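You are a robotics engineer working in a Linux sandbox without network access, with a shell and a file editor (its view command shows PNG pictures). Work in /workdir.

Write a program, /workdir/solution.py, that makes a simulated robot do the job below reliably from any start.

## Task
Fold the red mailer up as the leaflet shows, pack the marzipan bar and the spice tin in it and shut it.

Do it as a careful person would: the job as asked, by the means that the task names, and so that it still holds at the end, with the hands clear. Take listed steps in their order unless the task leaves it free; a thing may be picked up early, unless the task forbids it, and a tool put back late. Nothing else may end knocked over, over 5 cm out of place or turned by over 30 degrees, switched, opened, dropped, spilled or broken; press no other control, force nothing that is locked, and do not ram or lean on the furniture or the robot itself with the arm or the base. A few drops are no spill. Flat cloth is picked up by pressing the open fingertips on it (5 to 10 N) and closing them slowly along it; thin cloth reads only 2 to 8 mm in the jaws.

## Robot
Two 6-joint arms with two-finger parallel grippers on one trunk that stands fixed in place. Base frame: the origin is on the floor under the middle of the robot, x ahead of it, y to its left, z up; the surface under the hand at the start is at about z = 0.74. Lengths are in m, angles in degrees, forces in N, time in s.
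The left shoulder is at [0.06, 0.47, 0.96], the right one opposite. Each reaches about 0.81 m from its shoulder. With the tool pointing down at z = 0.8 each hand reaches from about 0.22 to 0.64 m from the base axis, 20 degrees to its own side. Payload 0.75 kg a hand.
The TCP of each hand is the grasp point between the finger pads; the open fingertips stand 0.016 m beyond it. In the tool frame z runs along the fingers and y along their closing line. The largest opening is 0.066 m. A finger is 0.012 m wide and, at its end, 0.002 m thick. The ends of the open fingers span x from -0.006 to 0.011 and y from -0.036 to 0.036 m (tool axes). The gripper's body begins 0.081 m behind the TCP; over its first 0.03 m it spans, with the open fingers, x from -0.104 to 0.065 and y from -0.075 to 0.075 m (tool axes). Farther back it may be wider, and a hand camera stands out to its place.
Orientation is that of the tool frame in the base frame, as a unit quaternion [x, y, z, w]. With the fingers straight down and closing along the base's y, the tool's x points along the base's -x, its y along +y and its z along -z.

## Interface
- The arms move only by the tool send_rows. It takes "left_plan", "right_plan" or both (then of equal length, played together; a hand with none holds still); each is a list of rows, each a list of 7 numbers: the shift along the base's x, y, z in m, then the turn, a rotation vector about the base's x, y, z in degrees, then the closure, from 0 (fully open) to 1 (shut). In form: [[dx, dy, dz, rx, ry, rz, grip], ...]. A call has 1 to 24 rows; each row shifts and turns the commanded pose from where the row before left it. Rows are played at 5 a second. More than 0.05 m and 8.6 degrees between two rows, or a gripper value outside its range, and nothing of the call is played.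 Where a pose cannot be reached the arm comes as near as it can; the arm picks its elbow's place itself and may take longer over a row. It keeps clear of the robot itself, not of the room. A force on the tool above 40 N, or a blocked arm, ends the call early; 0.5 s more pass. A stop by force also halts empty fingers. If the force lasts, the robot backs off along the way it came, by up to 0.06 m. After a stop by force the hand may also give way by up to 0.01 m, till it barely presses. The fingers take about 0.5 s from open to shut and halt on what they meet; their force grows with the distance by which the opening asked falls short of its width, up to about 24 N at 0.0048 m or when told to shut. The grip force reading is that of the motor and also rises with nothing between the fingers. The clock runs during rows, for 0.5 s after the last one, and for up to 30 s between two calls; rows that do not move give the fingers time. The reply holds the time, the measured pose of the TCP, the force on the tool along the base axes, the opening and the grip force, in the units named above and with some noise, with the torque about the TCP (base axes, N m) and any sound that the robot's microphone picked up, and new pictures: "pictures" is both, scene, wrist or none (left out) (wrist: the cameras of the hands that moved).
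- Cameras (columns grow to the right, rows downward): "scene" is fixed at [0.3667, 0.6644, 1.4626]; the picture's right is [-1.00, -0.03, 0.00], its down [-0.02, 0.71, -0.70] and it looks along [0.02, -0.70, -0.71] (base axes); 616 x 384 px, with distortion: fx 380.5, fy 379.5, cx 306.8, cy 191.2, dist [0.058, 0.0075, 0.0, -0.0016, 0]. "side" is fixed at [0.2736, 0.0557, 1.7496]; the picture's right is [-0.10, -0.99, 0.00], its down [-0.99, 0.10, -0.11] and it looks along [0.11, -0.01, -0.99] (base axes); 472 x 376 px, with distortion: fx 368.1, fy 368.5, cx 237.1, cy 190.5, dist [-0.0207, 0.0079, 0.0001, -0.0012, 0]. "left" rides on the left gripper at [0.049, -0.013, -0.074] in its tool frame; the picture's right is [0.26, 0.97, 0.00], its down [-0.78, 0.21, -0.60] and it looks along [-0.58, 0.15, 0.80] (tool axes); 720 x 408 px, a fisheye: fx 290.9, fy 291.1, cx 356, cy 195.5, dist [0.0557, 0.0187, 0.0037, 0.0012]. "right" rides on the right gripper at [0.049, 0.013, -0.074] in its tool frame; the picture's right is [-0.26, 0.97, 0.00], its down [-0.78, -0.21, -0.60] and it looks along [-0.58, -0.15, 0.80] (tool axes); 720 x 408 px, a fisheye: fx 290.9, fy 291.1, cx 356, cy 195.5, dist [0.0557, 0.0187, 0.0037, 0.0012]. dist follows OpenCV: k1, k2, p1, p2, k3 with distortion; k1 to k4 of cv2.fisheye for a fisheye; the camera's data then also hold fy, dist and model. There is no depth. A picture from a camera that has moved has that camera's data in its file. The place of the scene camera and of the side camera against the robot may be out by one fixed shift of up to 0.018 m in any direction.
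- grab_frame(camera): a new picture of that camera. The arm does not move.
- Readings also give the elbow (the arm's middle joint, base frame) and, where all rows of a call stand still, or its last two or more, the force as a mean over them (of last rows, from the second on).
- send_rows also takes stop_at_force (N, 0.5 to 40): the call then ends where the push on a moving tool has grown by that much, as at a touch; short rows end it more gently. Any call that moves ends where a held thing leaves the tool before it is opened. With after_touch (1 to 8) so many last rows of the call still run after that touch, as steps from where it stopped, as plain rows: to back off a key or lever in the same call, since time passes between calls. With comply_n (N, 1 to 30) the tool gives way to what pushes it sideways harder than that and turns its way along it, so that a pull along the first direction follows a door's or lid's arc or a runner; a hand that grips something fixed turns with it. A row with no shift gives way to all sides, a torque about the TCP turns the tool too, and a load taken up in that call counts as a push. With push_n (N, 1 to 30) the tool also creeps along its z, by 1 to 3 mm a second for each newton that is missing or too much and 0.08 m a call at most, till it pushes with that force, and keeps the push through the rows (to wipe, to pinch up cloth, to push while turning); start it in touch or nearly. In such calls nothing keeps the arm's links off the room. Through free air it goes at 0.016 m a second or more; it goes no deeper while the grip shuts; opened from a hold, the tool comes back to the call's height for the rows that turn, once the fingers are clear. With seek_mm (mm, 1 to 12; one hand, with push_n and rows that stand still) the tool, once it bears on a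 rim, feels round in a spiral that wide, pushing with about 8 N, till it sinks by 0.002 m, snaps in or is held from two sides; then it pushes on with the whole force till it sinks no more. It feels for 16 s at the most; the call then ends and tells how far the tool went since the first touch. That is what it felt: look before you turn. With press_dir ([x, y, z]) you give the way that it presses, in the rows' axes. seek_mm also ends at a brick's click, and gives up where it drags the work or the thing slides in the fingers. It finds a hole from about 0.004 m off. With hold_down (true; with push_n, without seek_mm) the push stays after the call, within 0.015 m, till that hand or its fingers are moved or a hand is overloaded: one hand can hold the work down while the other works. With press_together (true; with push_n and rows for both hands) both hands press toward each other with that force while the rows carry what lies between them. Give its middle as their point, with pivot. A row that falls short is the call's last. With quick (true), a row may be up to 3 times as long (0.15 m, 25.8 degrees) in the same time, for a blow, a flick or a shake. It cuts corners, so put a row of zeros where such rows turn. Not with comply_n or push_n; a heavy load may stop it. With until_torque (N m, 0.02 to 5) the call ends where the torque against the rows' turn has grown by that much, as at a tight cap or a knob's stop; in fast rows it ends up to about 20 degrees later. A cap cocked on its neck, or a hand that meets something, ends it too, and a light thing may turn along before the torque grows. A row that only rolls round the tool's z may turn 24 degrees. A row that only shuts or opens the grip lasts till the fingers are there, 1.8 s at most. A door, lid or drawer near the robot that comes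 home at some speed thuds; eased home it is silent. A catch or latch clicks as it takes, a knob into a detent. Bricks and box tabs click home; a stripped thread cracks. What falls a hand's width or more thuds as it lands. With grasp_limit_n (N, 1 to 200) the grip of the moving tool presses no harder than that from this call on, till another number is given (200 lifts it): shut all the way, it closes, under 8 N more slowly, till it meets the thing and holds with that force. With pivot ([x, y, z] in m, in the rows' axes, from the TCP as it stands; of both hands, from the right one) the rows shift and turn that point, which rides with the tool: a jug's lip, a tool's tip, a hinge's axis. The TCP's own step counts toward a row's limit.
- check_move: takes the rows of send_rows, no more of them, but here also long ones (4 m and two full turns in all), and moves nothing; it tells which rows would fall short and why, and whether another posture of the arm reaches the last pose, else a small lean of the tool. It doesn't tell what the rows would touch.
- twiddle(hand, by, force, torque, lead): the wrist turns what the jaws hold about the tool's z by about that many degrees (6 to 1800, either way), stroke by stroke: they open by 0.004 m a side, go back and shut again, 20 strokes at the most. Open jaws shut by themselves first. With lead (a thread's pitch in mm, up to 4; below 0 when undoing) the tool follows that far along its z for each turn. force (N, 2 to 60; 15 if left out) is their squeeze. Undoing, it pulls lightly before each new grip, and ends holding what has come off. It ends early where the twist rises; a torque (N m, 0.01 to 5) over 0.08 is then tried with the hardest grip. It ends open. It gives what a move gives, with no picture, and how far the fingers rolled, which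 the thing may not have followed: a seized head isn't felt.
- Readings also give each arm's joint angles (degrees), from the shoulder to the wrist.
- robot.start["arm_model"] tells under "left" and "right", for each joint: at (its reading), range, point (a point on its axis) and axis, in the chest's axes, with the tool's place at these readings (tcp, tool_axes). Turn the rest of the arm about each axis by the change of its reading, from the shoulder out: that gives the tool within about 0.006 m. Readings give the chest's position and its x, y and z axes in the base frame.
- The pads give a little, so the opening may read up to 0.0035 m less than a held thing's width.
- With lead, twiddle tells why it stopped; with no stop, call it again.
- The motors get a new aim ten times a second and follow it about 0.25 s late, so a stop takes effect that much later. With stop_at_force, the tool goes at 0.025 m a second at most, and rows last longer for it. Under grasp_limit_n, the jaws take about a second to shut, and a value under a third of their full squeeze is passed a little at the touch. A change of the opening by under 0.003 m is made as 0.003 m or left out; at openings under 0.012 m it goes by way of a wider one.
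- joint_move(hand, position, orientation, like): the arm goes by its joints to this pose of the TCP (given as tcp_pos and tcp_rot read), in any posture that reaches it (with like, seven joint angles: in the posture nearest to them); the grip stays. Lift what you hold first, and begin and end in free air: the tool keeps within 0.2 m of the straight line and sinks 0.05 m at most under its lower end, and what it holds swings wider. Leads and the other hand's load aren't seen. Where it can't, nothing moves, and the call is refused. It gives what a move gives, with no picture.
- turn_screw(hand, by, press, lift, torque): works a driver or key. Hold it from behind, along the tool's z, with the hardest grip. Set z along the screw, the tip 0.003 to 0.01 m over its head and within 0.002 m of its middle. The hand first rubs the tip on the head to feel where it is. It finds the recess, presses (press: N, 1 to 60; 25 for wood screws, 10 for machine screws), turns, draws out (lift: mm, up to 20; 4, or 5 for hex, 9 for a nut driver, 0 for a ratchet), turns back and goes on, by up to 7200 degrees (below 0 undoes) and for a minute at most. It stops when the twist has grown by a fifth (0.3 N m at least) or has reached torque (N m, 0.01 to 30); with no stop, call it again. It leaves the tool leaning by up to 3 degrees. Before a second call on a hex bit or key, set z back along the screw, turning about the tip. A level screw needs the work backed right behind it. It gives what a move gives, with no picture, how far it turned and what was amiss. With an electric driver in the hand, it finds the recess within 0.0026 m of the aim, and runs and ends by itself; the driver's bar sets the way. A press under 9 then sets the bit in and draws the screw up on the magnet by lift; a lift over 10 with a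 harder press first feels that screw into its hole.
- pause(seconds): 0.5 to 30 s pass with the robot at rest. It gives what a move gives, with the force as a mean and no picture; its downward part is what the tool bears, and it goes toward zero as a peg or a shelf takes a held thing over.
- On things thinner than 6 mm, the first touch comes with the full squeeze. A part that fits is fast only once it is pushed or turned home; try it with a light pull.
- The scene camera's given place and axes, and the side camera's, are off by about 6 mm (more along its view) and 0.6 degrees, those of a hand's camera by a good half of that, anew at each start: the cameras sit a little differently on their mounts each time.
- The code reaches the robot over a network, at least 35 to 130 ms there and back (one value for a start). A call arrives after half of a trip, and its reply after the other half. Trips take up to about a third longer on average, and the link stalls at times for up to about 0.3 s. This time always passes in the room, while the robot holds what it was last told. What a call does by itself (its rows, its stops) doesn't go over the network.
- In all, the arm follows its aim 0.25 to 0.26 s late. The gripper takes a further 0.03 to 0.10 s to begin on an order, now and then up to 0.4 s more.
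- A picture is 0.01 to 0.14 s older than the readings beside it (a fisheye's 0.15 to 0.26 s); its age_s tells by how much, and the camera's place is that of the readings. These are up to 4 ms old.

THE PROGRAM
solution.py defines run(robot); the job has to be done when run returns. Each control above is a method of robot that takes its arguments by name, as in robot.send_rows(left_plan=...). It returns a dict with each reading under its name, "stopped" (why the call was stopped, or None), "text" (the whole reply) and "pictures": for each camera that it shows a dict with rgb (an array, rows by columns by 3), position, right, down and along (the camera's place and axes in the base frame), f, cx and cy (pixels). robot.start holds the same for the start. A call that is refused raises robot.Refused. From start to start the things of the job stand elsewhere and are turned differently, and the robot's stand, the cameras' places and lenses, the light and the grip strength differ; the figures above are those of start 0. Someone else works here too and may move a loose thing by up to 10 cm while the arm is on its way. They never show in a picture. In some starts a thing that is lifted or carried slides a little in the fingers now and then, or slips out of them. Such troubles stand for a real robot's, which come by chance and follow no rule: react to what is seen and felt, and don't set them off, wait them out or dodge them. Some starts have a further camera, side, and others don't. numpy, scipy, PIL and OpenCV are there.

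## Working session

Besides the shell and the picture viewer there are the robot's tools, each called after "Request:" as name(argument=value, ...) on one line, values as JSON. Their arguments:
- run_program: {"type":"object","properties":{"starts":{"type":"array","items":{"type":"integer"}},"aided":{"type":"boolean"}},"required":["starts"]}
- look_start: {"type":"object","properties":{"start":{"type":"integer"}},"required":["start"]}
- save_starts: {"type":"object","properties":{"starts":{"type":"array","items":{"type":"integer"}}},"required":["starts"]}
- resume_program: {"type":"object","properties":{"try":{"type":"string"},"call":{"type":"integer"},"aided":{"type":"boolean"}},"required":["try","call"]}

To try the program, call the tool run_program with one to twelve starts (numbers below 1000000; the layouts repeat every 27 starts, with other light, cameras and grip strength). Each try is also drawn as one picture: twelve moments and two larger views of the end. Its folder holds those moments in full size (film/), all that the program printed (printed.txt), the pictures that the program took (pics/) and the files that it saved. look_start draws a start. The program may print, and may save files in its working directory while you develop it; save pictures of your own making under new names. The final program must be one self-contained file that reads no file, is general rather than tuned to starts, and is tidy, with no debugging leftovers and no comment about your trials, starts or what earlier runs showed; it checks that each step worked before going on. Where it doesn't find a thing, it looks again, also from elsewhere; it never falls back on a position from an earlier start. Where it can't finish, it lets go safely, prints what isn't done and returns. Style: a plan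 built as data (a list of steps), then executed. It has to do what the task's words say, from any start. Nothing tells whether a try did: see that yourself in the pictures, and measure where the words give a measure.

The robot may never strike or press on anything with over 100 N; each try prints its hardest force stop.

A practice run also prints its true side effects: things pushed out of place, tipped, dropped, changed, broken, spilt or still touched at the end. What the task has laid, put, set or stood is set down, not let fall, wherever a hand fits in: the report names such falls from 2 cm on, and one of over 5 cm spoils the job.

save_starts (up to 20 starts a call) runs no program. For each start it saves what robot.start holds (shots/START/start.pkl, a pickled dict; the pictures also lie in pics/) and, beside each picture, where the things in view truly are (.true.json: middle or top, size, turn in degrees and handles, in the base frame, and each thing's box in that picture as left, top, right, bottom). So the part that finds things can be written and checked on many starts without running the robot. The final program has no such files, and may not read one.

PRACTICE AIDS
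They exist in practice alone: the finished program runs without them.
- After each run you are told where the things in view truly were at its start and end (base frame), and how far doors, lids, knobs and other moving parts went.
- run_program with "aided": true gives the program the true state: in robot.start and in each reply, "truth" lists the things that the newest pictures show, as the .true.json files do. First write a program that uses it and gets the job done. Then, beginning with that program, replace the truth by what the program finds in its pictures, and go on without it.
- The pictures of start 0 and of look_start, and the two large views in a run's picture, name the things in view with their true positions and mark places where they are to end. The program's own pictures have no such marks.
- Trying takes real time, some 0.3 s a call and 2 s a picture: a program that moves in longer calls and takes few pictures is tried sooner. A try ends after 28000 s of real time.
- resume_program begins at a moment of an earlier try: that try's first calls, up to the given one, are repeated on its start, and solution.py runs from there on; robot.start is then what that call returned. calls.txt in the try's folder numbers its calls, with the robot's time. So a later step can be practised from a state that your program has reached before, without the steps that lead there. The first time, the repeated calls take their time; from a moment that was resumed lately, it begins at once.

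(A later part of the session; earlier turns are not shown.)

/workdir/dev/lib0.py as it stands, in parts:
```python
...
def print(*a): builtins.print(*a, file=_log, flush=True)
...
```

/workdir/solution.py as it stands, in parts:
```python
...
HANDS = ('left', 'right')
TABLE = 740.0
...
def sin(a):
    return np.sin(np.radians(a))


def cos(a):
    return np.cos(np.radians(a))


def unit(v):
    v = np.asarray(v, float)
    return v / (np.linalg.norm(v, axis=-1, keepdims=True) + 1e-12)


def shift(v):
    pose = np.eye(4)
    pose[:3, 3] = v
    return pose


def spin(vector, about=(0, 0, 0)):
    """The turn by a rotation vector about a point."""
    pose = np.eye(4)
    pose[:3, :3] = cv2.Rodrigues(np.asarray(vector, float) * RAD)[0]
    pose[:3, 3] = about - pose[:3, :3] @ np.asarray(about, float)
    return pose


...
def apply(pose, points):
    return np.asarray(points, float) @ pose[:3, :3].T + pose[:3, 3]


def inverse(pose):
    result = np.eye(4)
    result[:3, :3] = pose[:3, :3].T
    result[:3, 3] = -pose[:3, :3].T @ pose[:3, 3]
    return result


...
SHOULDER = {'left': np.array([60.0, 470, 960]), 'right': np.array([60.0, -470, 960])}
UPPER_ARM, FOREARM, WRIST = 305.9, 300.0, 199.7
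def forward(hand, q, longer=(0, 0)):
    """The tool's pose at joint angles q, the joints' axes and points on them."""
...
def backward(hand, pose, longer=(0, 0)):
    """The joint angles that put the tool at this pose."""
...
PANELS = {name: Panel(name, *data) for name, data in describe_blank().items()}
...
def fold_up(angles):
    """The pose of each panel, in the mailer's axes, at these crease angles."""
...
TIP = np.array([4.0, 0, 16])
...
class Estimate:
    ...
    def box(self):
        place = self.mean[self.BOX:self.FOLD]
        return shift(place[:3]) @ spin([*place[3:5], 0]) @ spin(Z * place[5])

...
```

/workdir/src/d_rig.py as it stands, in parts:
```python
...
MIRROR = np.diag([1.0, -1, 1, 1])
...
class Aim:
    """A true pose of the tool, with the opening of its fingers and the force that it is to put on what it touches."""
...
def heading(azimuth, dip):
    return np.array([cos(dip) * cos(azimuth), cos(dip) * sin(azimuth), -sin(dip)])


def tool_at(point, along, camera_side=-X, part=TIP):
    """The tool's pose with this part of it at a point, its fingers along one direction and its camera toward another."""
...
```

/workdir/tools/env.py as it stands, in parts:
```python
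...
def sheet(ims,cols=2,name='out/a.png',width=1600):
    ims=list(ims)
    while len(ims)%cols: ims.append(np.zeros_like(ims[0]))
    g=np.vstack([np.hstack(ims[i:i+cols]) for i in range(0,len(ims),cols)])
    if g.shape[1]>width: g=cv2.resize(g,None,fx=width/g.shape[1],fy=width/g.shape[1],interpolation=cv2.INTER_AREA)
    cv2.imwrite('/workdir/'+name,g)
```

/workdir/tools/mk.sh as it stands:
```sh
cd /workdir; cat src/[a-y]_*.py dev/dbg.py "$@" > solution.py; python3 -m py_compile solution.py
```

Request:
run_program(starts=[5,20,6], aided=true)

```text
start 5: the program ran to its end; ended at 97 s after 52 calls; force stops 0; side effects: gift mailer is still touched; gift mailer left back ear is still touched; picture: runs/013_start5/film.png
truly, at the start (base frame, m): red mailer middle [0.318, -0.026, 0.741], turned -97.0 degrees; marzipan bar middle [0.429, 0.366, 0.749], turned -18.0 degrees; red mailer inside top [0.322, -0.026, 0.743], turned -97.0 degrees; spice tin middle [0.493, -0.297, 0.749], turned 163.0 degrees; red mailer left wall top middle [0.337, 0.138, 0.741], turned to 0.0 degrees (shut 90.0, open 0.0); red mailer left outer wall middle [0.333, 0.103, 0.741], turned to -0.0 degrees (shut 90.0, open 0.0); red mailer left inner wall middle [0.341, 0.172, 0.741], turned to 0.0 degrees (shut 90.0, open 0.0); red mailer left front ear middle [0.246, 0.104, 0.741], turned to -0.0 degrees (shut 90.0, open 0.0); red mailer left back ear middle [0.418, 0.083, 0.741], turned to 0.0 degrees (shut 90.0, open 0.0); red mailer front wall middle [0.231, -0.015, 0.741], turned to 0.0 degrees (shut 90.0, open 0.0); red mailer back wall middle [0.405, -0.036, 0.741], turned to -0.0 degrees (shut 90.0, open 0.0); red mailer left lid wing middle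 [0.504, 0.063, 0.741], turned to 0.0 degrees (shut 90.0, open 0.0); red mailer right outer wall middle [0.302, -0.155, 0.741], turned to -0.0 degrees (shut 90.0, open 0.0); red mailer right wall top middle [0.298, -0.189, 0.741], turned to 0.0 degrees (shut 90.0, open 0.0); red mailer right inner wall middle [0.294, -0.223, 0.741], turned to 0.0 degrees (shut 90.0, open 0.0); red mailer right back ear middle [0.389, -0.155, 0.741], turned to 0.0 degrees (shut 90.0, open 0.0)
truly, at the end (base frame, m): red mailer middle [0.318, -0.026, 0.741], turned -97.0 degrees; marzipan bar middle [0.429, 0.366, 0.749], turned -18.0 degrees; red mailer inside top [0.322, -0.026, 0.743], turned -97.0 degrees; spice tin middle [0.493, -0.297, 0.749], turned 163.0 degrees; red mailer left back ear middle [0.415, 0.05, 0.766], turned to 106.7 degrees (shut 90.0, open 0.0); red mailer back wall middle [0.405, -0.037, 0.741], turned to 0.0 degrees (shut 90.0, open 0.0); red mailer right back ear middle [0.389, -0.156, 0.742], turned to 0.0 degrees (shut 90.0, open 0.0); red mailer left lid wing middle [0.505, 0.062, 0.742], turned to 0.0 degrees (shut 90.0, open 0.0); red mailer right outer wall middle [0.302, -0.155, 0.741], turned to 0.0 degrees (shut 90.0, open 0.0); red mailer front wall middle [0.231, -0.015, 0.741], turned to -0.0 degrees (shut 90.0, open 0.0); red mailer left outer wall middle [0.334, 0.103, 0.741], turned to 0.0 degrees (shut 90.0, open 0.0); red mailer lid middle [0.491, -0.047, 0.741], turned to -0.0 degrees (shut 90.0, open 0.0); red mailer left wall top middle [0.338, 0.138, 0.742], turned to -0.0 degrees (shut 90.0, open 0.0); red mailer right wall top middle [0.298, -0.19, 0.742], turned to -0.0 degrees (shut 90.0, open 0.0); red mailer right front ear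 middle [0.217, -0.134, 0.741], turned to 0.0 degrees (shut 90.0, open 0.0); red mailer left inner wall middle [0.343, 0.172, 0.742], turned to -0.0 degrees (shut 90.0, open 0.0)
truly, parts that move: red mailer left wall top turns from 90 (shut) to 0 (open) degrees: 0 at the start, 0 to 0 on the way, -0 at the end; red mailer left outer wall turns from 90 (shut) to 0 (open) degrees: -0 at the start, -0 to -0 on the way, 0 at the end; red mailer left inner wall turns from 90 (shut) to 0 (open) degrees: 0 at the start, 0 to 0 on the way, -0 at the end; red mailer left front ear turns from 90 (shut) to 0 (open) degrees: -0 at the start, -0 to -0 on the way, -0 at the end; red mailer left back ear turns from 90 (shut) to 0 (open) degrees: 0 at the start, 0 to 171 on the way, 106.7 at the end; red mailer front wall turns from 90 (shut) to 0 (open) degrees: 0 at the start, 0 to 0 on the way, -0 at the end; red mailer back wall turns from 90 (shut) to 0 (open) degrees: -0 at the start, -0 to -0 on the way, 0 at the end; red mailer left lid wing turns from 90 (shut) to 0 (open) degrees: 0 at the start, 0 to 0 on the way, 0 at the end

start 20: the program ran to its end; ended at 98 s after 53 calls; force stops 0; side effects: gift mailer is still touched; gift mailer left back ear is still touched; picture: runs/013_start20/film.png
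truly, at the start (base frame, m): red mailer middle [0.353, 0.016, 0.741], turned -94.0 degrees; marzipan bar middle [0.4, 0.388, 0.749], turned -38.0 degrees; red mailer inside top [0.357, 0.016, 0.743], turned -94.0 degrees; spice tin middle [0.433, -0.27, 0.749], turned -153.0 degrees; red mailer right back ear middle [0.43, -0.11, 0.741], turned to 0.0 degrees (shut 90.0, open 0.0); red mailer right outer wall middle [0.343, -0.113, 0.741], turned to -0.0 degrees (shut 90.0, open 0.0); red mailer right wall top middle [0.341, -0.148, 0.741], turned to 0.0 degrees (shut 90.0, open 0.0); red mailer right inner wall middle [0.338, -0.182, 0.741], turned to 0.0 degrees (shut 90.0, open 0.0); red mailer right lid wing middle [0.519, -0.107, 0.741], turned to 0.0 degrees (shut 90.0, open 0.0); red mailer right front ear middle [0.258, -0.097, 0.741], turned to -0.0 degrees (shut 90.0, open 0.0); red mailer back wall middle [0.441, 0.01, 0.741], turned to -0.0 degrees (shut 90.0, open 0.0); red mailer lid middle [0.527, 0.003, 0.741], turned to -0.0 degrees (shut 90.0, open 0.0); red mailer front wall middle [0.265, 0.023, 0.741], turned to 0.0 degrees (shut 90.0, open 0.0); red mailer left outer wall middle [0.362, 0.146, 0.741], turned to -0.0 degrees (shut 90.0, open 0.0); red mailer left front ear middle [0.275, 0.142, 0.741], turned to -0.0 degrees (shut 90.0, open 0.0); red mailer left wall top middle [0.365, 0.181, 0.741], turned to 0.0 degrees (shut 90.0, open 0.0)
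truly, at the end (base frame, m): red mailer middle [0.353, 0.016, 0.741], turned -95.0 degrees; marzipan bar middle [0.4, 0.388, 0.749], turned -38.0 degrees; red mailer inside top [0.357, 0.015, 0.743], turned -95.0 degrees; spice tin middle [0.433, -0.27, 0.749], turned -153.0 degrees; red mailer left back ear middle [0.447, 0.095, 0.765], turned to 109.1 degrees (shut 90.0, open 0.0); red mailer back wall middle [0.441, 0.008, 0.741], turned to 0.0 degrees (shut 90.0, open 0.0); red mailer right back ear middle [0.43, -0.111, 0.742], turned to 0.0 degrees (shut 90.0, open 0.0); red mailer right outer wall middle [0.343, -0.114, 0.741], turned to 0.0 degrees (shut 90.0, open 0.0); red mailer left lid wing middle [0.537, 0.111, 0.742], turned to 0.0 degrees (shut 90.0, open 0.0); red mailer lid middle [0.527, 0.001, 0.741], turned to -0.0 degrees (shut 90.0, open 0.0); red mailer front wall middle [0.266, 0.023, 0.741], turned to -0.0 degrees (shut 90.0, open 0.0); red mailer left outer wall middle [0.364, 0.145, 0.742], turned to 0.0 degrees (shut 90.0, open 0.0); red mailer left wall top middle [0.367, 0.18, 0.742], turned to -0.0 degrees (shut 90.0, open 0.0); red mailer right wall top middle [0.34, -0.149, 0.742], turned to -0.0 degrees (shut 90.0, open 0.0); red mailer right front ear middle [0.257, -0.097, 0.741], turned to 0.0 degrees (shut 90.0, open 0.0); red mailer right lid wing middle [0.519, -0.109, 0.742], turned to 0.0 degrees (shut 90.0, open 0.0)
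truly, parts that move: red mailer right back ear turns from 90 (shut) to 0 (open) degrees: 0 at the start, 0 to 0 on the way, 0 at the end; red mailer right outer wall turns from 90 (shut) to 0 (open) degrees: -0 at the start, -0 to -0 on the way, 0 at the end; red mailer right wall top turns from 90 (shut) to 0 (open) degrees: 0 at the start, 0 to 0 on the way, -0 at the end; red mailer right inner wall turns from 90 (shut) to 0 (open) degrees: 0 at the start, 0 to 0 on the way, 0 at the end; red mailer right lid wing turns from 90 (shut) to 0 (open) degrees: 0 at the start, 0 to 0 on the way, 0 at the end; red mailer right front ear turns from 90 (shut) to 0 (open) degrees: -0 at the start, -0 to -0 on the way, 0 at the end; red mailer back wall turns from 90 (shut) to 0 (open) degrees: -0 at the start, -0 to -0 on the way, 0 at the end; red mailer lid turns from 90 (shut) to 0 (open) degrees: -0 at the start, -0 to -0 on the way, -0 at the end

start 6: the program ran to its end; ended at 99 s after 53 calls; force stops 0; side effects: gift mailer is still touched; gift mailer left dust is still touched; picture: runs/013_start6/film.png
truly, at the start (base frame, m): red mailer middle [0.335, 0.011, 0.741], turned -84.0 degrees; marzipan bar middle [0.344, 0.32, 0.749], turned -40.0 degrees; red mailer inside top [0.339, 0.011, 0.743], turned -84.0 degrees; spice tin middle [0.406, -0.344, 0.749], turned -148.0 degrees; red mailer left outer wall middle [0.322, 0.14, 0.741], turned to -0.0 degrees (shut 90.0, open 0.0); red mailer right outer wall middle [0.348, -0.119, 0.741], turned to -0.0 degrees (shut 90.0, open 0.0); red mailer right wall top middle [0.351, -0.153, 0.741], turned to 0.0 degrees (shut 90.0, open 0.0); red mailer left wall top middle [0.318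, 0.175, 0.741], turned to 0.0 degrees (shut 90.0, open 0.0); red mailer right inner wall middle [0.355, -0.187, 0.741], turned to 0.0 degrees (shut 90.0, open 0.0); red mailer left back ear middle [0.409, 0.139, 0.741], turned to 0.0 degrees (shut 90.0, open 0.0); red mailer right front ear middle [0.261, -0.117, 0.741], turned to -0.0 degrees (shut 90.0, open 0.0); red mailer left front ear middle [0.237, 0.121, 0.741], turned to -0.0 degrees (shut 90.0, open 0.0); red mailer left inner wall middle [0.315, 0.209, 0.741], turned to 0.0 degrees (shut 90.0, open 0.0); red mailer right back ear middle [0.433, -0.1, 0.741], turned to 0.0 degrees (shut 90.0, open 0.0); red mailer back wall middle [0.423, 0.02, 0.741], turned to -0.0 degrees (shut 90.0, open 0.0); red mailer front wall middle [0.247, 0.002, 0.741], turned to 0.0 degrees (shut 90.0, open 0.0)
truly, at the end (base frame, m): red mailer middle [0.336, 0.01, 0.741], turned -86.0 degrees; marzipan bar middle [0.344, 0.32, 0.749], turned -40.0 degrees; red mailer inside top [0.34, 0.01, 0.743], turned -86.0 degrees; spice tin middle [0.406, -0.344, 0.749], turned -148.0 degrees; red mailer left lid wing middle [0.504, 0.106, 0.764], turned to 98.4 degrees (shut 90.0, open 0.0); red mailer back wall middle [0.424, 0.016, 0.741], turned to 0.0 degrees (shut 90.0, open 0.0); red mailer lid middle [0.51, 0.023, 0.742], turned to -0.0 degrees (shut 90.0, open 0.0); red mailer tuck flap middle [0.593, 0.029, 0.742], turned to 0.0 degrees (shut 90.0, open 0.0); red mailer right back ear middle [0.431, -0.104, 0.742], turned to 0.0 degrees (shut 90.0, open 0.0); red mailer right outer wall middle [0.346, -0.12, 0.742], turned to 0.1 degrees (shut 90.0, open 0.0); red mailer front wall middle [0.249, 0.003, 0.742], turned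 to 0.0 degrees (shut 90.0, open 0.0); red mailer left back ear middle [0.414, 0.136, 0.742], turned to 0.0 degrees (shut 90.0, open 0.0); red mailer right wall top middle [0.348, -0.155, 0.742], turned to -0.0 degrees (shut 90.0, open 0.0); red mailer left outer wall middle [0.326, 0.139, 0.742], turned to 0.0 degrees (shut 90.0, open 0.0); red mailer right front ear middle [0.259, -0.116, 0.742], turned to 0.0 degrees (shut 90.0, open 0.0); red mailer right lid wing middle [0.519, -0.087, 0.742], turned to 0.1 degrees (shut 90.0, open 0.0)
truly, parts that move: red mailer left outer wall turns from 90 (shut) to 0 (open) degrees: -0 at the start, -0 to -0 on the way, 0 at the end; red mailer right outer wall turns from 90 (shut) to 0 (open) degrees: -0 at the start, -0 to 0.1 on the way, 0.1 at the end; red mailer right wall top turns from 90 (shut) to 0 (open) degrees: 0 at the start, 0 to 0 on the way, -0 at the end; red mailer left wall top turns from 90 (shut) to 0 (open) degrees: 0 at the start, 0 to 0 on the way, 0 at the end; red mailer right inner wall turns from 90 (shut) to 0 (open) degrees: 0 at the start, 0 to 0 on the way, 0 at the end; red mailer left back ear turns from 90 (shut) to 0 (open) degrees: 0 at the start, 0 to 0 on the way, 0 at the end; red mailer right front ear turns from 90 (shut) to 0 (open) degrees: -0 at the start, -0 to -0 on the way, 0 at the end; red mailer left front ear turns from 90 (shut) to 0 (open) degrees: -0 at the start, -0 to -0 on the way, -0 at the end
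```

```bash
cd /workdir; for n in 5 20 6; do tail -n +6 runs/013_start$n/log.txt | sed 's/  */ /g; s/ lid=.*//' | cut -c1-170; done
```

```text
KEPT cal call 12 t 14.9
near l tip [ 80.3 148.5 5.3] miss [-2.2 0.1 -1.5] F [-7 4 6] (318,-26,741 y-7 t0) Lbe=0.0 B=-0.0
near r tip [ 28.4 -11.6 6.4] miss [-1.6 -1.6 -1.6] F [2 1 4] (318,-26,741 y-7 t0) Lbe=0.0 B=-0.0
settled l tip [ 83.2 147.6 6.5] miss [ 0.5 -0.7 -0.4] F [-8 4 5] (318,-26,741 y-7 t0) Lbe=0.0 B=-0.0
settled r tip [ 29.9 -10.4 7.6] miss [-0.1 -0.4 -0.4] F [ 7 9 -8] (318,-26,741 y-7 t0) Lbe=0.0 B=-0.0
down l tip [ 82.8 148. 0.9] miss [ 0.2 0.6 -0.5] F [-7 5 10] (318,-26,741 y-7 t0) Lbe=0.0 B=0.0
down r tip [30.7 -9.9 2.5] miss [ 0.7 0.1 -0.3] F [-4 -4 18] (318,-26,741 y-7 t0) Lbe=0.0 B=0.0
push l tip [ 84.2 146.7 1.3] miss [1.4 1.4 0.6] F [-2 11 7] (318,-26,741 y-7 t0) Lbe=0.0 B=0.0
arc5 l tip [ 82.4 146.4 3.6] miss [-0.1 0.3 -1.5] F [ 10 3 -10] (318,-26,741 y-7 t0) Lbe=1.8 B=0.0
arc10 l tip [ 82.6 146.1 8. ] miss [ 0. 0.5 -1.6] F [10 3 -8] (318,-26,741 y-7 t0) Lbe=6.5 B=0.0
arc15 l tip [ 82.5 145.5 11.5] miss [-0.1 0.9 -2.6] F [10 3 -8] (318,-26,741 y-7 t0) Lbe=10.1 B=0.0
arc20 l tip [ 82.5 144.3 16.4] miss [-0.2 0.9 -2.1] F [ 9 2 -9] (318,-26,741 y-7 t0) Lbe=15.7 B=0.0
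arc25 l tip [ 82.5 143.1 19.4] miss [-0.2 1.4 -3.3] F [ 4 7 -6] (318,-26,741 y-7 t0) Lbe=19.2 B=0.0
arc30 l tip [ 82.7 142. 21.9] miss [ 0.1 2.3 -4.7] F [ 2 7 -6] (318,-26,741 y-7 t0) Lbe=22.5 B=0.0
arc35 l tip [ 82.8 139.8 26.5] miss [ 0.3 2.5 -4. ] F [ 1 8 -4] (318,-26,741 y-7 t0) Lbe=27.8 B=0.0
arc40 l tip [ 82.8 138.6 28.7] miss [ 0.3 4. -5.4] F [ 0 9 -3] (318,-26,741 y-7 t0) Lbe=30.5 B=0.0
arc45 l tip [ 82.8 136.2 31.8] miss [ 0.4 4.6 -5.6] F [-2 9 -4] (318,-26,741 y-7 t0) Lbe=34.9 B=0.0
back30 l tip [ 82.9 141.3 23.4] miss [ 0.3 1.6 -3.3] F [5 1 4] (318,-26,741 y-7 t0) Lbe=24.1 B=0.0
off l tip [ 82.8 148.9 31.5] miss [ 0.2 -1.1 -1.1] F [ 9 -5 -8] (318,-26,741 y-7 t0) Lbe=13.7 B=0.0
low l tip [ 82.8 149.2 1.6] miss [0.2 0.8 0.3] F [-7 6 5] (318,-26,741 y-7 t0) Lbe=13.7 B=0.0
KEPT low call 37 t 47.9
under l tip [ 82.8 136.4 1. ] miss [ 0.1 0.9 -0.5] F [-7 4 5] (318,-26,741 y-7 t0) Lbe=13.7 B=0.0
fold50 l tip [ 83.9 122.8 27. ] miss [ 1.4 2.4 -2.6] F [ 1 0 -10] (318,-26,741 y-7 t0) Lbe=44.9 B=0.0
 rest l tip [ 84.6 132.4 7.8] miss [ 1.9 -0. 1.4] F [-2 2 5] (318,-26,741 y-7 t0) Lbe=19.9 B=0.0
fold70 l tip [ 85.1 112.1 35. ] miss [ 2.5 2.9 -1.5] F [ 1 1 -9] (318,-26,741 y-7 t0) Lbe=64.6 B=0.0
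 rest l tip [ 83.8 133.2 5.1] miss [ 1.1 0.7 -1.4] F [-7 4 4] (318,-26,741 y-7 t0) Lbe=31.2 B=0.0
fold90 l tip [85.8 98.4 38.8] miss [ 3.1 2.2 -0.3] F [-8 7 4] (318,-26,741 y-7 t0) Lbe=85.5 B=0.0
 rest l tip [ 83.3 129.9 17.1] miss [ 0.7 1.4 -2. ] F [ 2 -1 3] (318,-26,741 y-7 t0) Lbe=41.7 B=0.0
fold110 l tip [86.7 86.2 35.2] miss [ 4. 3.2 -2.1] F [-9 8 2] (318,-26,741 y-7 t0) Lbe=105.0 B=0.0
 rest l tip [ 82.6 121.5 27.5] miss [ 0. 1.1 -2.1] F [ 2 -1 4] (318,-26,741 y-7 t0) Lbe=52.7 B=0.0
fold130 l tip [87.2 74.1 30. ] miss [ 4.6 2.7 -0.9] F [-9 10 2] (318,-26,741 y-7 t0) Lbe=126.4 B=0.0
 rest l tip [ 83.8 110.1 33.8] miss [ 1.1 0.9 -2.7] F [ 1 -1 5] (318,-26,741 y-7 t0) Lbe=67.0 B=0.0
fold150 l tip [86.3 64. 20. ] miss [ 3.5 1.4 -1.2] F [-10 12 3] (318,-26,741 y-7 t0) Lbe=148.9 B=0.0
 rest l tip [85.6 98.3 36.7] miss [ 2.7 2. -2.6] F [11 -9 -7] (318,-26,741 y-7 t0) Lbe=85.9 B=0.0
fold170 l tip [85.3 60.5 7.5] miss [ 2.5 2.8 -1.4] F [-8 10 4] (318,-26,741 y-7 t0) Lbe=171.0 B=0.0
 rest l tip [83.5 85.7 34.6] miss [ 0.6 2.4 -2.9] F [12 -8 -5] (318,-26,741 y-7 t0) Lbe=106.6 B=0.0
KEPT end call 52 t 97.1
KEPT cal call 12 t 14.9
near l tip [ 80.1 148.6 6.1] miss [-2.6 0.1 -0.7] F [-7 4 4] (353,16,741 y-4 t0) Lbe=0.0 B=-0.0
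near r tip [ 27.6 -14.4 4.9] miss [-2.4 -4.4 -3.1] F [1 1 4] (353,16,741 y-4 t0) Lbe=0.0 B=-0.0
settled l tip [ 83.1 148.2 6.8] miss [ 0.1 -0.3 0. ] F [-9 3 3] (353,16,741 y-4 t0) Lbe=0.0 B=-0.0
settled r tip [32.3 -7.1 11.4] miss [2.3 2.9 3.4] F [ 0 -1 -5] (353,16,741 y-4 t0) Lbe=0.0 B=-0.0
down l tip [ 83.5 147.7 1.6] miss [0.8 0.4 0.4] F [-4 4 11] (353,16,741 y-4 t0) Lbe=0.0 B=0.0
down r tip [ 30.1 -10.3 2.5] miss [ 0.1 -0.3 -0.3] F [ 0 1 18] (353,16,741 y-4 t0) Lbe=0.0 B=0.0
push l tip [ 84.6 144.4 1.8] miss [ 1.7 -0.9 0.5] F [-3 12 8] (353,16,741 y-4 t0) Lbe=0.0 B=0.0
arc5 l tip [ 82.2 144.3 3.6] miss [-0.5 0.4 -2. ] F [12 2 -8] (353,16,741 y-4 t0) Lbe=2.0 B=0.0
arc10 l tip [ 82.8 143.9 7.9] miss [ 0. 0.5 -2. ] F [12 2 -8] (353,16,741 y-4 t0) Lbe=5.0 B=0.0
arc15 l tip [ 82.6 143.2 10. ] miss [-0.1 0.7 -4.1] F [ 0 8 -8] (353,16,741 y-4 t0) Lbe=7.4 B=0.0
arc20 l tip [ 83. 142.6 13. ] miss [ 0.3 1.3 -5.3] F [ 1 8 -7] (353,16,741 y-4 t0) Lbe=10.6 B=0.0
arc25 l tip [ 83.1 141.3 17.2] miss [ 0.4 1.7 -5.1] F [ 2 8 -6] (353,16,741 y-4 t0) Lbe=15.4 B=0.0
arc30 l tip [ 82.7 140.8 19.5] miss [-0.1 3.1 -6.7] F [ 0 7 -6] (353,16,741 y-4 t0) Lbe=17.9 B=0.0
arc35 l tip [ 83.4 139.1 23.2] miss [ 0.8 3.6 -6.7] F [ 2 8 -5] (353,16,741 y-5 t0) Lbe=22.3 B=0.0
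arc40 l tip [ 83.5 138. 25.2] miss [ 0.9 5.2 -8.1] F [ 0 9 -5] (353,16,741 y-5 t0) Lbe=24.8 B=0.0
arc45 l tip [ 83.9 136.3 27.9] miss [ 1.5 6.3 -8.6] F [ 0 10 -4] (353,16,741 y-5 t0) Lbe=28.3 B=0.0
back30 l tip [ 83.8 138.8 23.3] miss [ 1.1 1.1 -2.9] F [4 2 5] (353,16,741 y-5 t0) Lbe=22.6 B=0.0
off l tip [ 84.2 145.7 30.3] miss [ 1.5 -2.2 -1.7] F [10 -6 -8] (353,16,741 y-5 t0) Lbe=10.1 B=0.0
low l tip [ 82.4 147.4 2.2] miss [-0.4 -1. 0.4] F [-8 4 5] (353,16,741 y-5 t0) Lbe=10.1 B=0.0
KEPT low call 38 t 48.2
under l tip [ 82.1 136.8 1.8] miss [-0.8 1.3 -0.3] F [-8 5 6] (353,16,741 y-5 t0) Lbe=10.1 B=0.0
fold50 l tip [ 84.2 122.9 26.7] miss [ 1.4 2.4 -2.9] F [ 0 1 -9] (353,16,741 y-5 t0) Lbe=42.5 B=0.0
 rest l tip [ 80.1 132.5 5.4] miss [-2.7 0. -1. ] F [2 0 4] (353,16,741 y-5 t0) Lbe=18.7 B=0.0
fold70 l tip [ 84. 112.5 34.9] miss [ 1.2 3.4 -1.5] F [ 0 1 -7] (353,16,741 y-5 t0) Lbe=59.9 B=0.0
 rest l tip [ 80.9 132.5 5.7] miss [-2. -0. -0.8] F [ 2 -1 5] (353,16,741 y-5 t0) Lbe=28.7 B=0.0
fold90 l tip [85.8 98.8 36.5] miss [ 3.1 2.6 -2.6] F [-10 8 2] (353,16,741 y-5 t0) Lbe=80.4 B=0.0
 rest l tip [ 80. 127.5 18.2] miss [-2.9 -1. -0.8] F [ 1 -1 3] (353,16,741 y-5 t0) Lbe=39.0 B=0.0
fold110 l tip [86.3 85.1 35.6] miss [ 3.5 1.8 -1.8] F [-10 10 3] (353,16,741 y-5 t0) Lbe=103.3 B=0.0
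 rest l tip [ 81.1 121.1 26.4] miss [-1.8 0.6 -3.2] F [-2 1 3] (353,16,741 y-5 t0) Lbe=51.6 B=0.0
fold130 l tip [84.7 72.6 28.9] miss [ 1.9 1.1 -2.2] F [-11 11 3] (353,16,741 y-5 t0) Lbe=126.7 B=0.0
 rest l tip [ 81.8 108.2 33.9] miss [-1.1 -1.1 -2.6] F [12 -8 -7] (353,16,741 y-5 t0) Lbe=65.2 B=0.0
fold150 l tip [84.7 63.9 19. ] miss [ 1.7 1.2 -2.4] F [-7 9 5] (353,16,741 y-5 t0) Lbe=149.4 B=0.0
 rest l tip [81.9 97.9 36.4] miss [-1.1 1.5 -2.9] F [12 -7 -6] (353,16,741 y-5 t0) Lbe=82.1 B=0.0
fold170 l tip [83.8 58.5 7.8] miss [ 0.9 0.7 -1.5] F [-9 9 8] (353,16,741 y-5 t0) Lbe=172.0 B=0.0
 rest l tip [82.6 81.8 33.8] miss [-0.4 -1.5 -3.6] F [ 12 -11 -6] (353,16,741 y-5 t0) Lbe=109.1 B=0.0
KEPT end call 53 t 97.5
KEPT cal call 12 t 15.0
near l tip [183.8 143.3 3.1] miss [-3.9 1.2 -3.9] F [-9 4 5] (335,11,741 y6 t0) Lw=0.0 B=-0.0
near r tip [ 27.3 -12.7 3.7] miss [-2.7 -2.7 -4.3] F [1 2 4] (335,11,741 y6 t0) Lw=0.0 B=-0.0
settled l tip [188.7 141.4 7.1] miss [ 0.8 -0.6 0.3] F [ 0 0 -6] (335,11,741 y6 t0) Lw=0.0 B=-0.0
settled r tip [29.7 -8.9 7.6] miss [-0.3 1.1 -0.4] F [-7 -8 4] (335,11,741 y6 t0) Lw=0.0 B=-0.0
down l tip [187.6 142.3 0.9] miss [ 0.2 1.4 -0.4] F [-12 5 12] (335,11,741 y6 t0) Lw=0.0 B=0.0
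down r tip [ 29. -10.5 2.2] miss [-1. -0.5 -0.6] F [ 5 8 18] (335,11,741 y6 t0) Lw=0.0 B=0.0
push l tip [186.6 137.6 1.5] miss [-1.1 -1.2 0.8] F [-10 9 7] (335,10,741 y5 t0) Lw=-0.0 B=0.1
arc5 l tip [187.1 136.2 4.4] miss [-0.6 -0.9 -0.7] F [11 2 -9] (335,10,741 y5 t0) Lw=2.0 B=0.0
arc10 l tip [187.1 135.5 8.9] miss [-0.8 -1. -0.6] F [ 14 1 -10] (335,10,741 y5 t0) Lw=6.3 B=0.2
arc15 l tip [187.2 135.1 12. ] miss [-0.7 -0.5 -1.8] F [ 12 1 -10] (335,10,741 y5 t0) Lw=9.2 B=0.3
arc20 l tip [187. 135. 14.8] miss [-0.9 0.7 -3.2] F [ 12 0 -11] (335,10,741 y5 t0) Lw=11.0 B=0.7
arc25 l tip [186.6 134.3 18.1] miss [-1.3 1.5 -4.1] F [-1 6 -9] (335,10,741 y5 t0) Lw=13.1 B=1.2
arc30 l tip [187.1 133.7 19.6] miss [-0.7 2.9 -6.5] F [ 0 6 -7] (335,10,741 y5 t0) Lw=14.8 B=1.3
arc35 l tip [187.4 131.5 23.3] miss [-0.4 3.1 -6.5] F [-1 6 -7] (335,10,741 y5 t0) Lw=19.1 B=1.3
arc40 l tip [187.6 129.5 26.9] miss [-0.1 3.7 -6.6] F [ 0 6 -7] (335,10,741 y5 t0) Lw=24.3 B=0.8
arc45 l tip [188.2 127.2 29.4] miss [ 0.6 4.3 -7.3] F [-1 5 -7] (335,10,741 y5 t0) Lw=29.6 B=0.0
back30 l tip [182.9 125.7 23.4] miss [-5.2 -5.1 -2.8] F [ 2 -1 3] (335,10,741 y5 t0) Lw=9.8 B=0.0
off l tip [190. 141.6 31.4] miss [ 2.3 0.6 -0.7] F [12 -5 -8] (335,10,741 y5 t0) Lw=9.8 B=0.0
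low l tip [186.9 143.7 1.3] miss [-0.6 1.6 0. ] F [-11 4 6] (335,10,741 y5 t0) Lw=9.8 B=0.0
KEPT low call 38 t 49.5
under l tip [191.7 135.9 1.2] miss [ 4.3 7. -0.2] F [-9 6 6] (335,10,741 y5 t0) Lw=9.8 B=0.0
fold50 l tip [188.3 116.3 25.3] miss [ 0.9 3.9 -4.2] F [-1 2 -8] (335,10,741 y5 t0) Lw=24.8 B=4.6
 rest l tip [186.4 125.4 4.5] miss [-1.2 0.9 -2.1] F [-11 2 6] (335,10,741 y5 t0) Lw=11.7 B=0.1
fold70 l tip [189.9 107. 32.5] miss [ 2.3 5.9 -4. ] F [-1 3 -9] (336,10,741 y5 t0) Lw=32.0 B=6.6
 rest l tip [186.7 124.7 5.5] miss [-1. 0.1 -1. ] F [-7 2 6] (336,10,741 y5 t0) Lw=13.4 B=0.1
fold90 l tip [192.7 98. 34.3] miss [ 5.3 9.6 -5.1] F [-12 10 3] (336,10,741 y4 t0) Lw=46.9 B=6.0
 rest l tip [186.7 120.8 17.3] miss [-0.9 0.2 -1.9] F [ 3 -2 3] (336,10,741 y4 t0) Lw=23.2 B=0.7
fold110 l tip [192.7 80.4 34.8] miss [ 5.3 5.2 -2.6] F [-13 10 3] (336,10,741 y4 t0) Lw=90.6 B=0.1
 rest l tip [188.5 112.4 27.5] miss [ 0.9 -0.1 -2.1] F [ 3 -1 4] (336,10,741 y4 t0) Lw=44.9 B=0.1
fold130 l tip [193.2 68. 28.1] miss [ 5.6 4.4 -3.2] F [-16 11 3] (336,10,741 y4 t0) Lw=115.2 B=0.0
 rest l tip [190.1 101.3 33.8] miss [ 2.4 0. -2.8] F [ 3 -1 3] (336,10,741 y4 t0) Lw=58.4 B=0.1
fold150 l tip [192.9 57.3 19.2] miss [ 5.3 2.7 -2.1] F [-16 12 4] (336,10,741 y4 t0) Lw=143.2 B=0.0
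 rest l tip [189. 88.5 36.1] miss [ 1.2 0.1 -3.3] F [14 -6 -6] (336,10,741 y4 t0) Lw=77.8 B=0.0
fold170 l tip [190.7 50.9 7.5] miss [ 2.7 1.2 -1.6] F [-8 7 6] (336,10,741 y4 t0) Lw=170.3 B=0.0
 rest l tip [189.1 76. 33.5] miss [ 1.3 0.7 -4. ] F [15 -9 -6] (336,10,741 y4 t0) Lw=98.4 B=0.0
KEPT end call 53 t 98.8
```

```bash
cd /workdir
cat > tools/check.py <<'P'
exec(open('/workdir/tools/env.py').read())
from scipy.spatial import cKDTree
def hull(lo, hi, step):
    """lo/hi: (z, x0, x1, y0, y1) -> surface points, faces"""
    P=[]; n=max(2,int(abs(hi[0]-lo[0])/step)+1)
    for i,t in enumerate(np.linspace(0,1,n)):
        z,x0,x1,y0,y1=np.array(lo)*(1-t)+np.array(hi)*t
        xs=np.linspace(x0,x1,max(2,int(abs(x1-x0)/step)+1)); ys=np.linspace(y0,y1,max(2,int(abs(y1-y0)/step)+1))
        P+=[(x,y,z) for a,x in enumerate(xs) for b,y in enumerate(ys) if i in (0,n-1) or a in (0,len(xs)-1) or b in (0,len(ys)-1)]
    c=lambda s:[(s[1],s[3],s[0]),(s[2],s[3],s[0]),(s[2],s[4],s[0]),(s[1],s[4],s[0])]
    A,B=c(lo),c(hi)
    return np.array(P), np.array([A,B]+[[A[i],A[(i+1)%4],B[(i+1)%4],B[i]] for i in range(4)],float)
_H={}
def hand_parts(hand,w):
    key=(hand,round(w))
    if key not in _H:
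        cy=-13 if hand=='left' else 13; w=w/2; D={}
        for s,n in ((1,'+'),(-1,'-')):
            D['tip'+n]=hull((16,-1,9.3,s*w,s*(w+1.5)),(6,-5,11,s*(w+.5),s*(w+5.5)),2)
            D['fing'+n]=hull((6,-5,11,s*(w+.5),s*(w+5.5)),(-55,-30,25,s*(w+4),s*(w+27)),3)
            D['base'+n]=hull((-55,-30,25,s*(w+4),s*(w+27)),(-81,-25,25,s*(w+4),s*(w+30)),4)
        D['rail']=hull((-81,-30,30,-75,75),(-120,-30,30,-75,75),4); D['eye']=hull((-70,30,65,cy-16,cy+16),(-105,30,65,cy-16,cy+16),4)
        D['d405']=hull((-85,-104,-55,-21,21),(-140,-104,-30,-21,21),4); D['wrist']=hull((-120,-35,35,-35,35),(-225,-35,35,-35,35),6)
        _H[key]=D
    return _H[key]
def gaps(box,angles,aims,extra={}):
    poses={n:inverse(box@p) for n,p in fold_up(angles).items()}; out={}; W={}
    for h,a in aims.items():
        W[h]={k:apply(a.pose,v[0]) for k,v in hand_parts(h,a.opening).items()}
        q=backward(h,a.pose); pts=forward(h,q)[2]; d=unit(pts[3]-pts[2]); e1=unit(np.cross(d,Z)); e2=np.cross(d,e1)
        W[h]['arm']=np.array([pts[3]-d*t+28*(e1*cos(b)+e2*sin(b)) for t in range(0,300,15) for b in range(0,360,45)])
        for k,P in W[h].items():
            out[h[0],k,'table']=P[:,2].min()-TABLE; out[h[0],k,'platform']=np.maximum(P[:,0]-203,P[:,2]-832).min()
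            L=apply(inverse(extra.get('leaflet',shift([650,0,740]))),P); out[h[0],k,'leaflet']=np.max([-(L[:,0]*cos(20)-L[:,2]*sin(20)),abs(L[:,1])-170,L[:,2]-240],0).min()
            for n,p in PANELS.items(): out[h[0],k,n]=(apply(poses[n],P)@p.normals.T-p.limits).max(1).min()
    if len(W)==2: out['hands','','']=cKDTree(np.vstack(list(W['left'].values()))).query(np.vstack(list(W['right'].values()))[::3])[0].min()-15
    return out
def short(n): return ''.join(w[0].upper() if w in HANDS else w[:2] for w in n.split()) if ' ' in n else n
def report(tag,box,angles,aims,limit=5,extra={}):
    g=gaps(box,angles,aims,extra); s=tag
    for h,a in aims.items():
        d=np.linalg.norm(a.pose[:3,3]-WRIST*a.pose[:3,2]-SHOULDER[h]); q=backward(h,a.pose)
        s+=' | %s %d%s %s'%(h[0],d,'!!' if d>590 or q[4]<12 or q[4]>120 or abs(q[5])>168 or abs(q[3])>168 or q[1]>79 else '',' '.join('%d'%x for x in q[[1,3,4,5]]))
    print(s,'|',' '.join('%s:%s/%s=%d'%(k[0],k[1],short(k[2]),round(v+15*(k[0]=='hands'))) for k,v in g.items() if v<limit and not k[1].startswith('tip')))
def render(box,angles,aims,az=-140,el=30,scale=1.15,size=(400,330),tag=''):
    F=[]
    for n,p in fold_up(angles).items(): F.append((apply(box@p,np.c_[PANELS[n].corners,np.full(len(PANELS[n].corners),1.4)]),(70,70,220)))
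    for h,a in aims.items():
        for k,v in hand_parts(h,a.opening).items(): F+=[(apply(a.pose,f),(90,200,90) if k=='eye' else (200,160,100) if h=='left' else (150,150,150)) for f in v[1]]
    look=-heading(az,-el); r=unit(np.cross(look,Z)); d=np.cross(look,r); c=apply(box,[0,0,70]); im=np.full((size[1],size[0],3),255,np.uint8); zb=np.full(im.shape[:2],1e9)
    yy,xx=np.mgrid[:size[1],:size[0]]; scale*=0.7
    for P,col in F:
        U=np.c_[(P-c)@r*scale+size[0]/2,(P-c)@d*scale+size[1]/2]; m=np.zeros(zb.shape,np.uint8); I=np.round(U).astype(np.int32); cv2.fillPoly(m,[I],1); cv2.polylines(m,[I],True,2)
        k=np.linalg.lstsq(np.c_[U,np.ones(len(U))],(P-c)@look,rcond=None)[0]; z=np.clip(k[0]*xx+k[1]*yy+k[2],((P-c)@look).min(),((P-c)@look).max()); v=(m>0)&(z<zb+0.3)
        n=unit(np.cross(P[1]-P[0],P[2]-P[1])); im[v]=np.array(col)*(0.6+0.4*abs(n@unit([.3,.5,.8]))); im[v&(m==2)]=0; zb[v]=z[v]
    cv2.putText(im,tag,(4,16),0,0.5,(0,0,0),1); return im
def sided(h,pose): return pose if h=='left' else MIRROR@pose@MIRROR
def posed(point,az,dip,roll,part=TIP): return tool_at(point,heading(az,dip),spin(heading(az,dip)*roll)[:3,:3]@heading(az,dip+90),part)
P
cat > /tmp/w.py <<'P'
exec(open('/workdir/tools/check.py').read())
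low=np.array([4,33,16.])
def back(b,r,y,phi,gam):
    u=np.array([cos(b),0,sin(b)]); n=np.array([sin(b),0,-cos(b)]); s=cos(gam)*(cos(phi)*Y+sin(phi)*n)+sin(gam)*u
    return tool_at(np.array([56.5,y,1.4])+r*u+1.4*n,-s,-u,low)
K=[(3,88,72,-38,0),(20,84,70,-30,5),(45,78,70,-15,12),(70,64,70,3,18),(90,55,70,22,22),(110,52,70,40,22),(130,52,70,55,20),(146,52,70,65,15)]
ims=[]
for x,y,yaw in ((345,0,0),(330,-30,35)):
  B=shift([x,y,740])@spin(Z*yaw)
  for k in K:
    A={'left':Aim(B@back(*k),66),'right':Aim(B@sided('right',posed([-25,110,2.8],-100,45,-90)),0)}; ang={'back':k[0],'left wing':max(8,-k[3])}
    report(str(k[0]),B,ang,A)
    if yaw==0: ims.append(render(B,ang,A,az=150,tag=str(k[0])))
sheet(ims,4)
P
python3 /tmp/w.py
```

```text
3 | l 495 61 -75 43 28 | r 364 47 87 39 -51 | l:fing+/lid=-1 l:fing+/Lwi=-1 r:fing-/Rou=3
20 | l 461 57 -93 44 59 | r 364 47 87 39 -51 | l:fing+/lid=-1 l:fing+/Lwi=-1 l:base+/Lwi=0 r:fing-/Rou=3
45 | l 429 54 -104 56 97 | r 364 47 87 39 -51 | l:fing+/lid=-1 l:fing+/Lwi=-1 l:base+/Lwi=0 r:fing-/Rou=3
70 | l 424 56 -97 66 125 | r 364 47 87 39 -51 | l:fing+/back=1 l:fing+/lid=1 l:fing+/Lbaea=2 l:fing+/Lwi=2 r:fing-/Rou=3
90 | l 444 57 -80 69 140 | r 364 47 87 39 -51 | l:fing+/back=3 l:fing+/lid=3 r:fing-/Rou=3
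110 | l 456 56 -65 66 151 | r 364 47 87 39 -51 | l:fing+/back=4 l:fing+/lid=4 r:fing-/Rou=3 r:rail/Rwi=-1
130 | l 452 51 -50 57 157 | r 364 47 87 39 -51 | r:fing-/Rou=3 r:rail/Rwi=0
146 | l 447 49 -39 50 157 | r 364 47 87 39 -51 | l:fing-/Lbaea=1 r:fing+/Rwi=1 r:fing-/Rou=3
3 | l 355 45 -162 26 84 | r 486 61 46 69 -43 | l:fing+/lid=-1 l:fing+/Lwi=-1 r:fing-/Rou=3
20 | l 332!! 43 -177 37 108 | r 486 61 46 69 -43 | l:fing+/lid=-1 l:fing+/Lwi=-1 l:base+/Lwi=0 r:fing-/Rou=3
45 | l 308!! 44 -177 54 133 | r 486 61 46 69 -43 | l:fing+/lid=-1 l:fing+/Lwi=-1 l:base+/Lwi=0 r:fing-/Rou=3
70 | l 301 47 -166 61 156 | r 486 61 46 69 -43 | l:fing+/back=1 l:fing+/lid=1 l:fing+/Lbaea=2 l:fing+/Lwi=2 r:fing-/Rou=3
90 | l 310!! 46 -146 55 171 | r 486 61 46 69 -43 | l:fing+/back=3 l:fing+/lid=3 l:rail/platform=-2 r:fing-/Rou=3
110 | l 328!! 43 -126 40 176 | r 486 61 46 69 -43 | l:fing+/back=4 l:fing+/lid=4 l:rail/platform=5 r:fing-/Rou=3 r:rail/Rwi=-1
130 | l 353 40 -97 23 163 | r 486 61 46 69 -43 | l:rail/platform=0 r:fing-/Rou=3 r:rail/Rwi=0
146 | l 377 40 -56 19 129 | r 486 61 46 69 -43 | l:fing-/Lbaea=1 l:rail/platform=-2 r:fing+/Rwi=1 r:fing-/Rou=3
```

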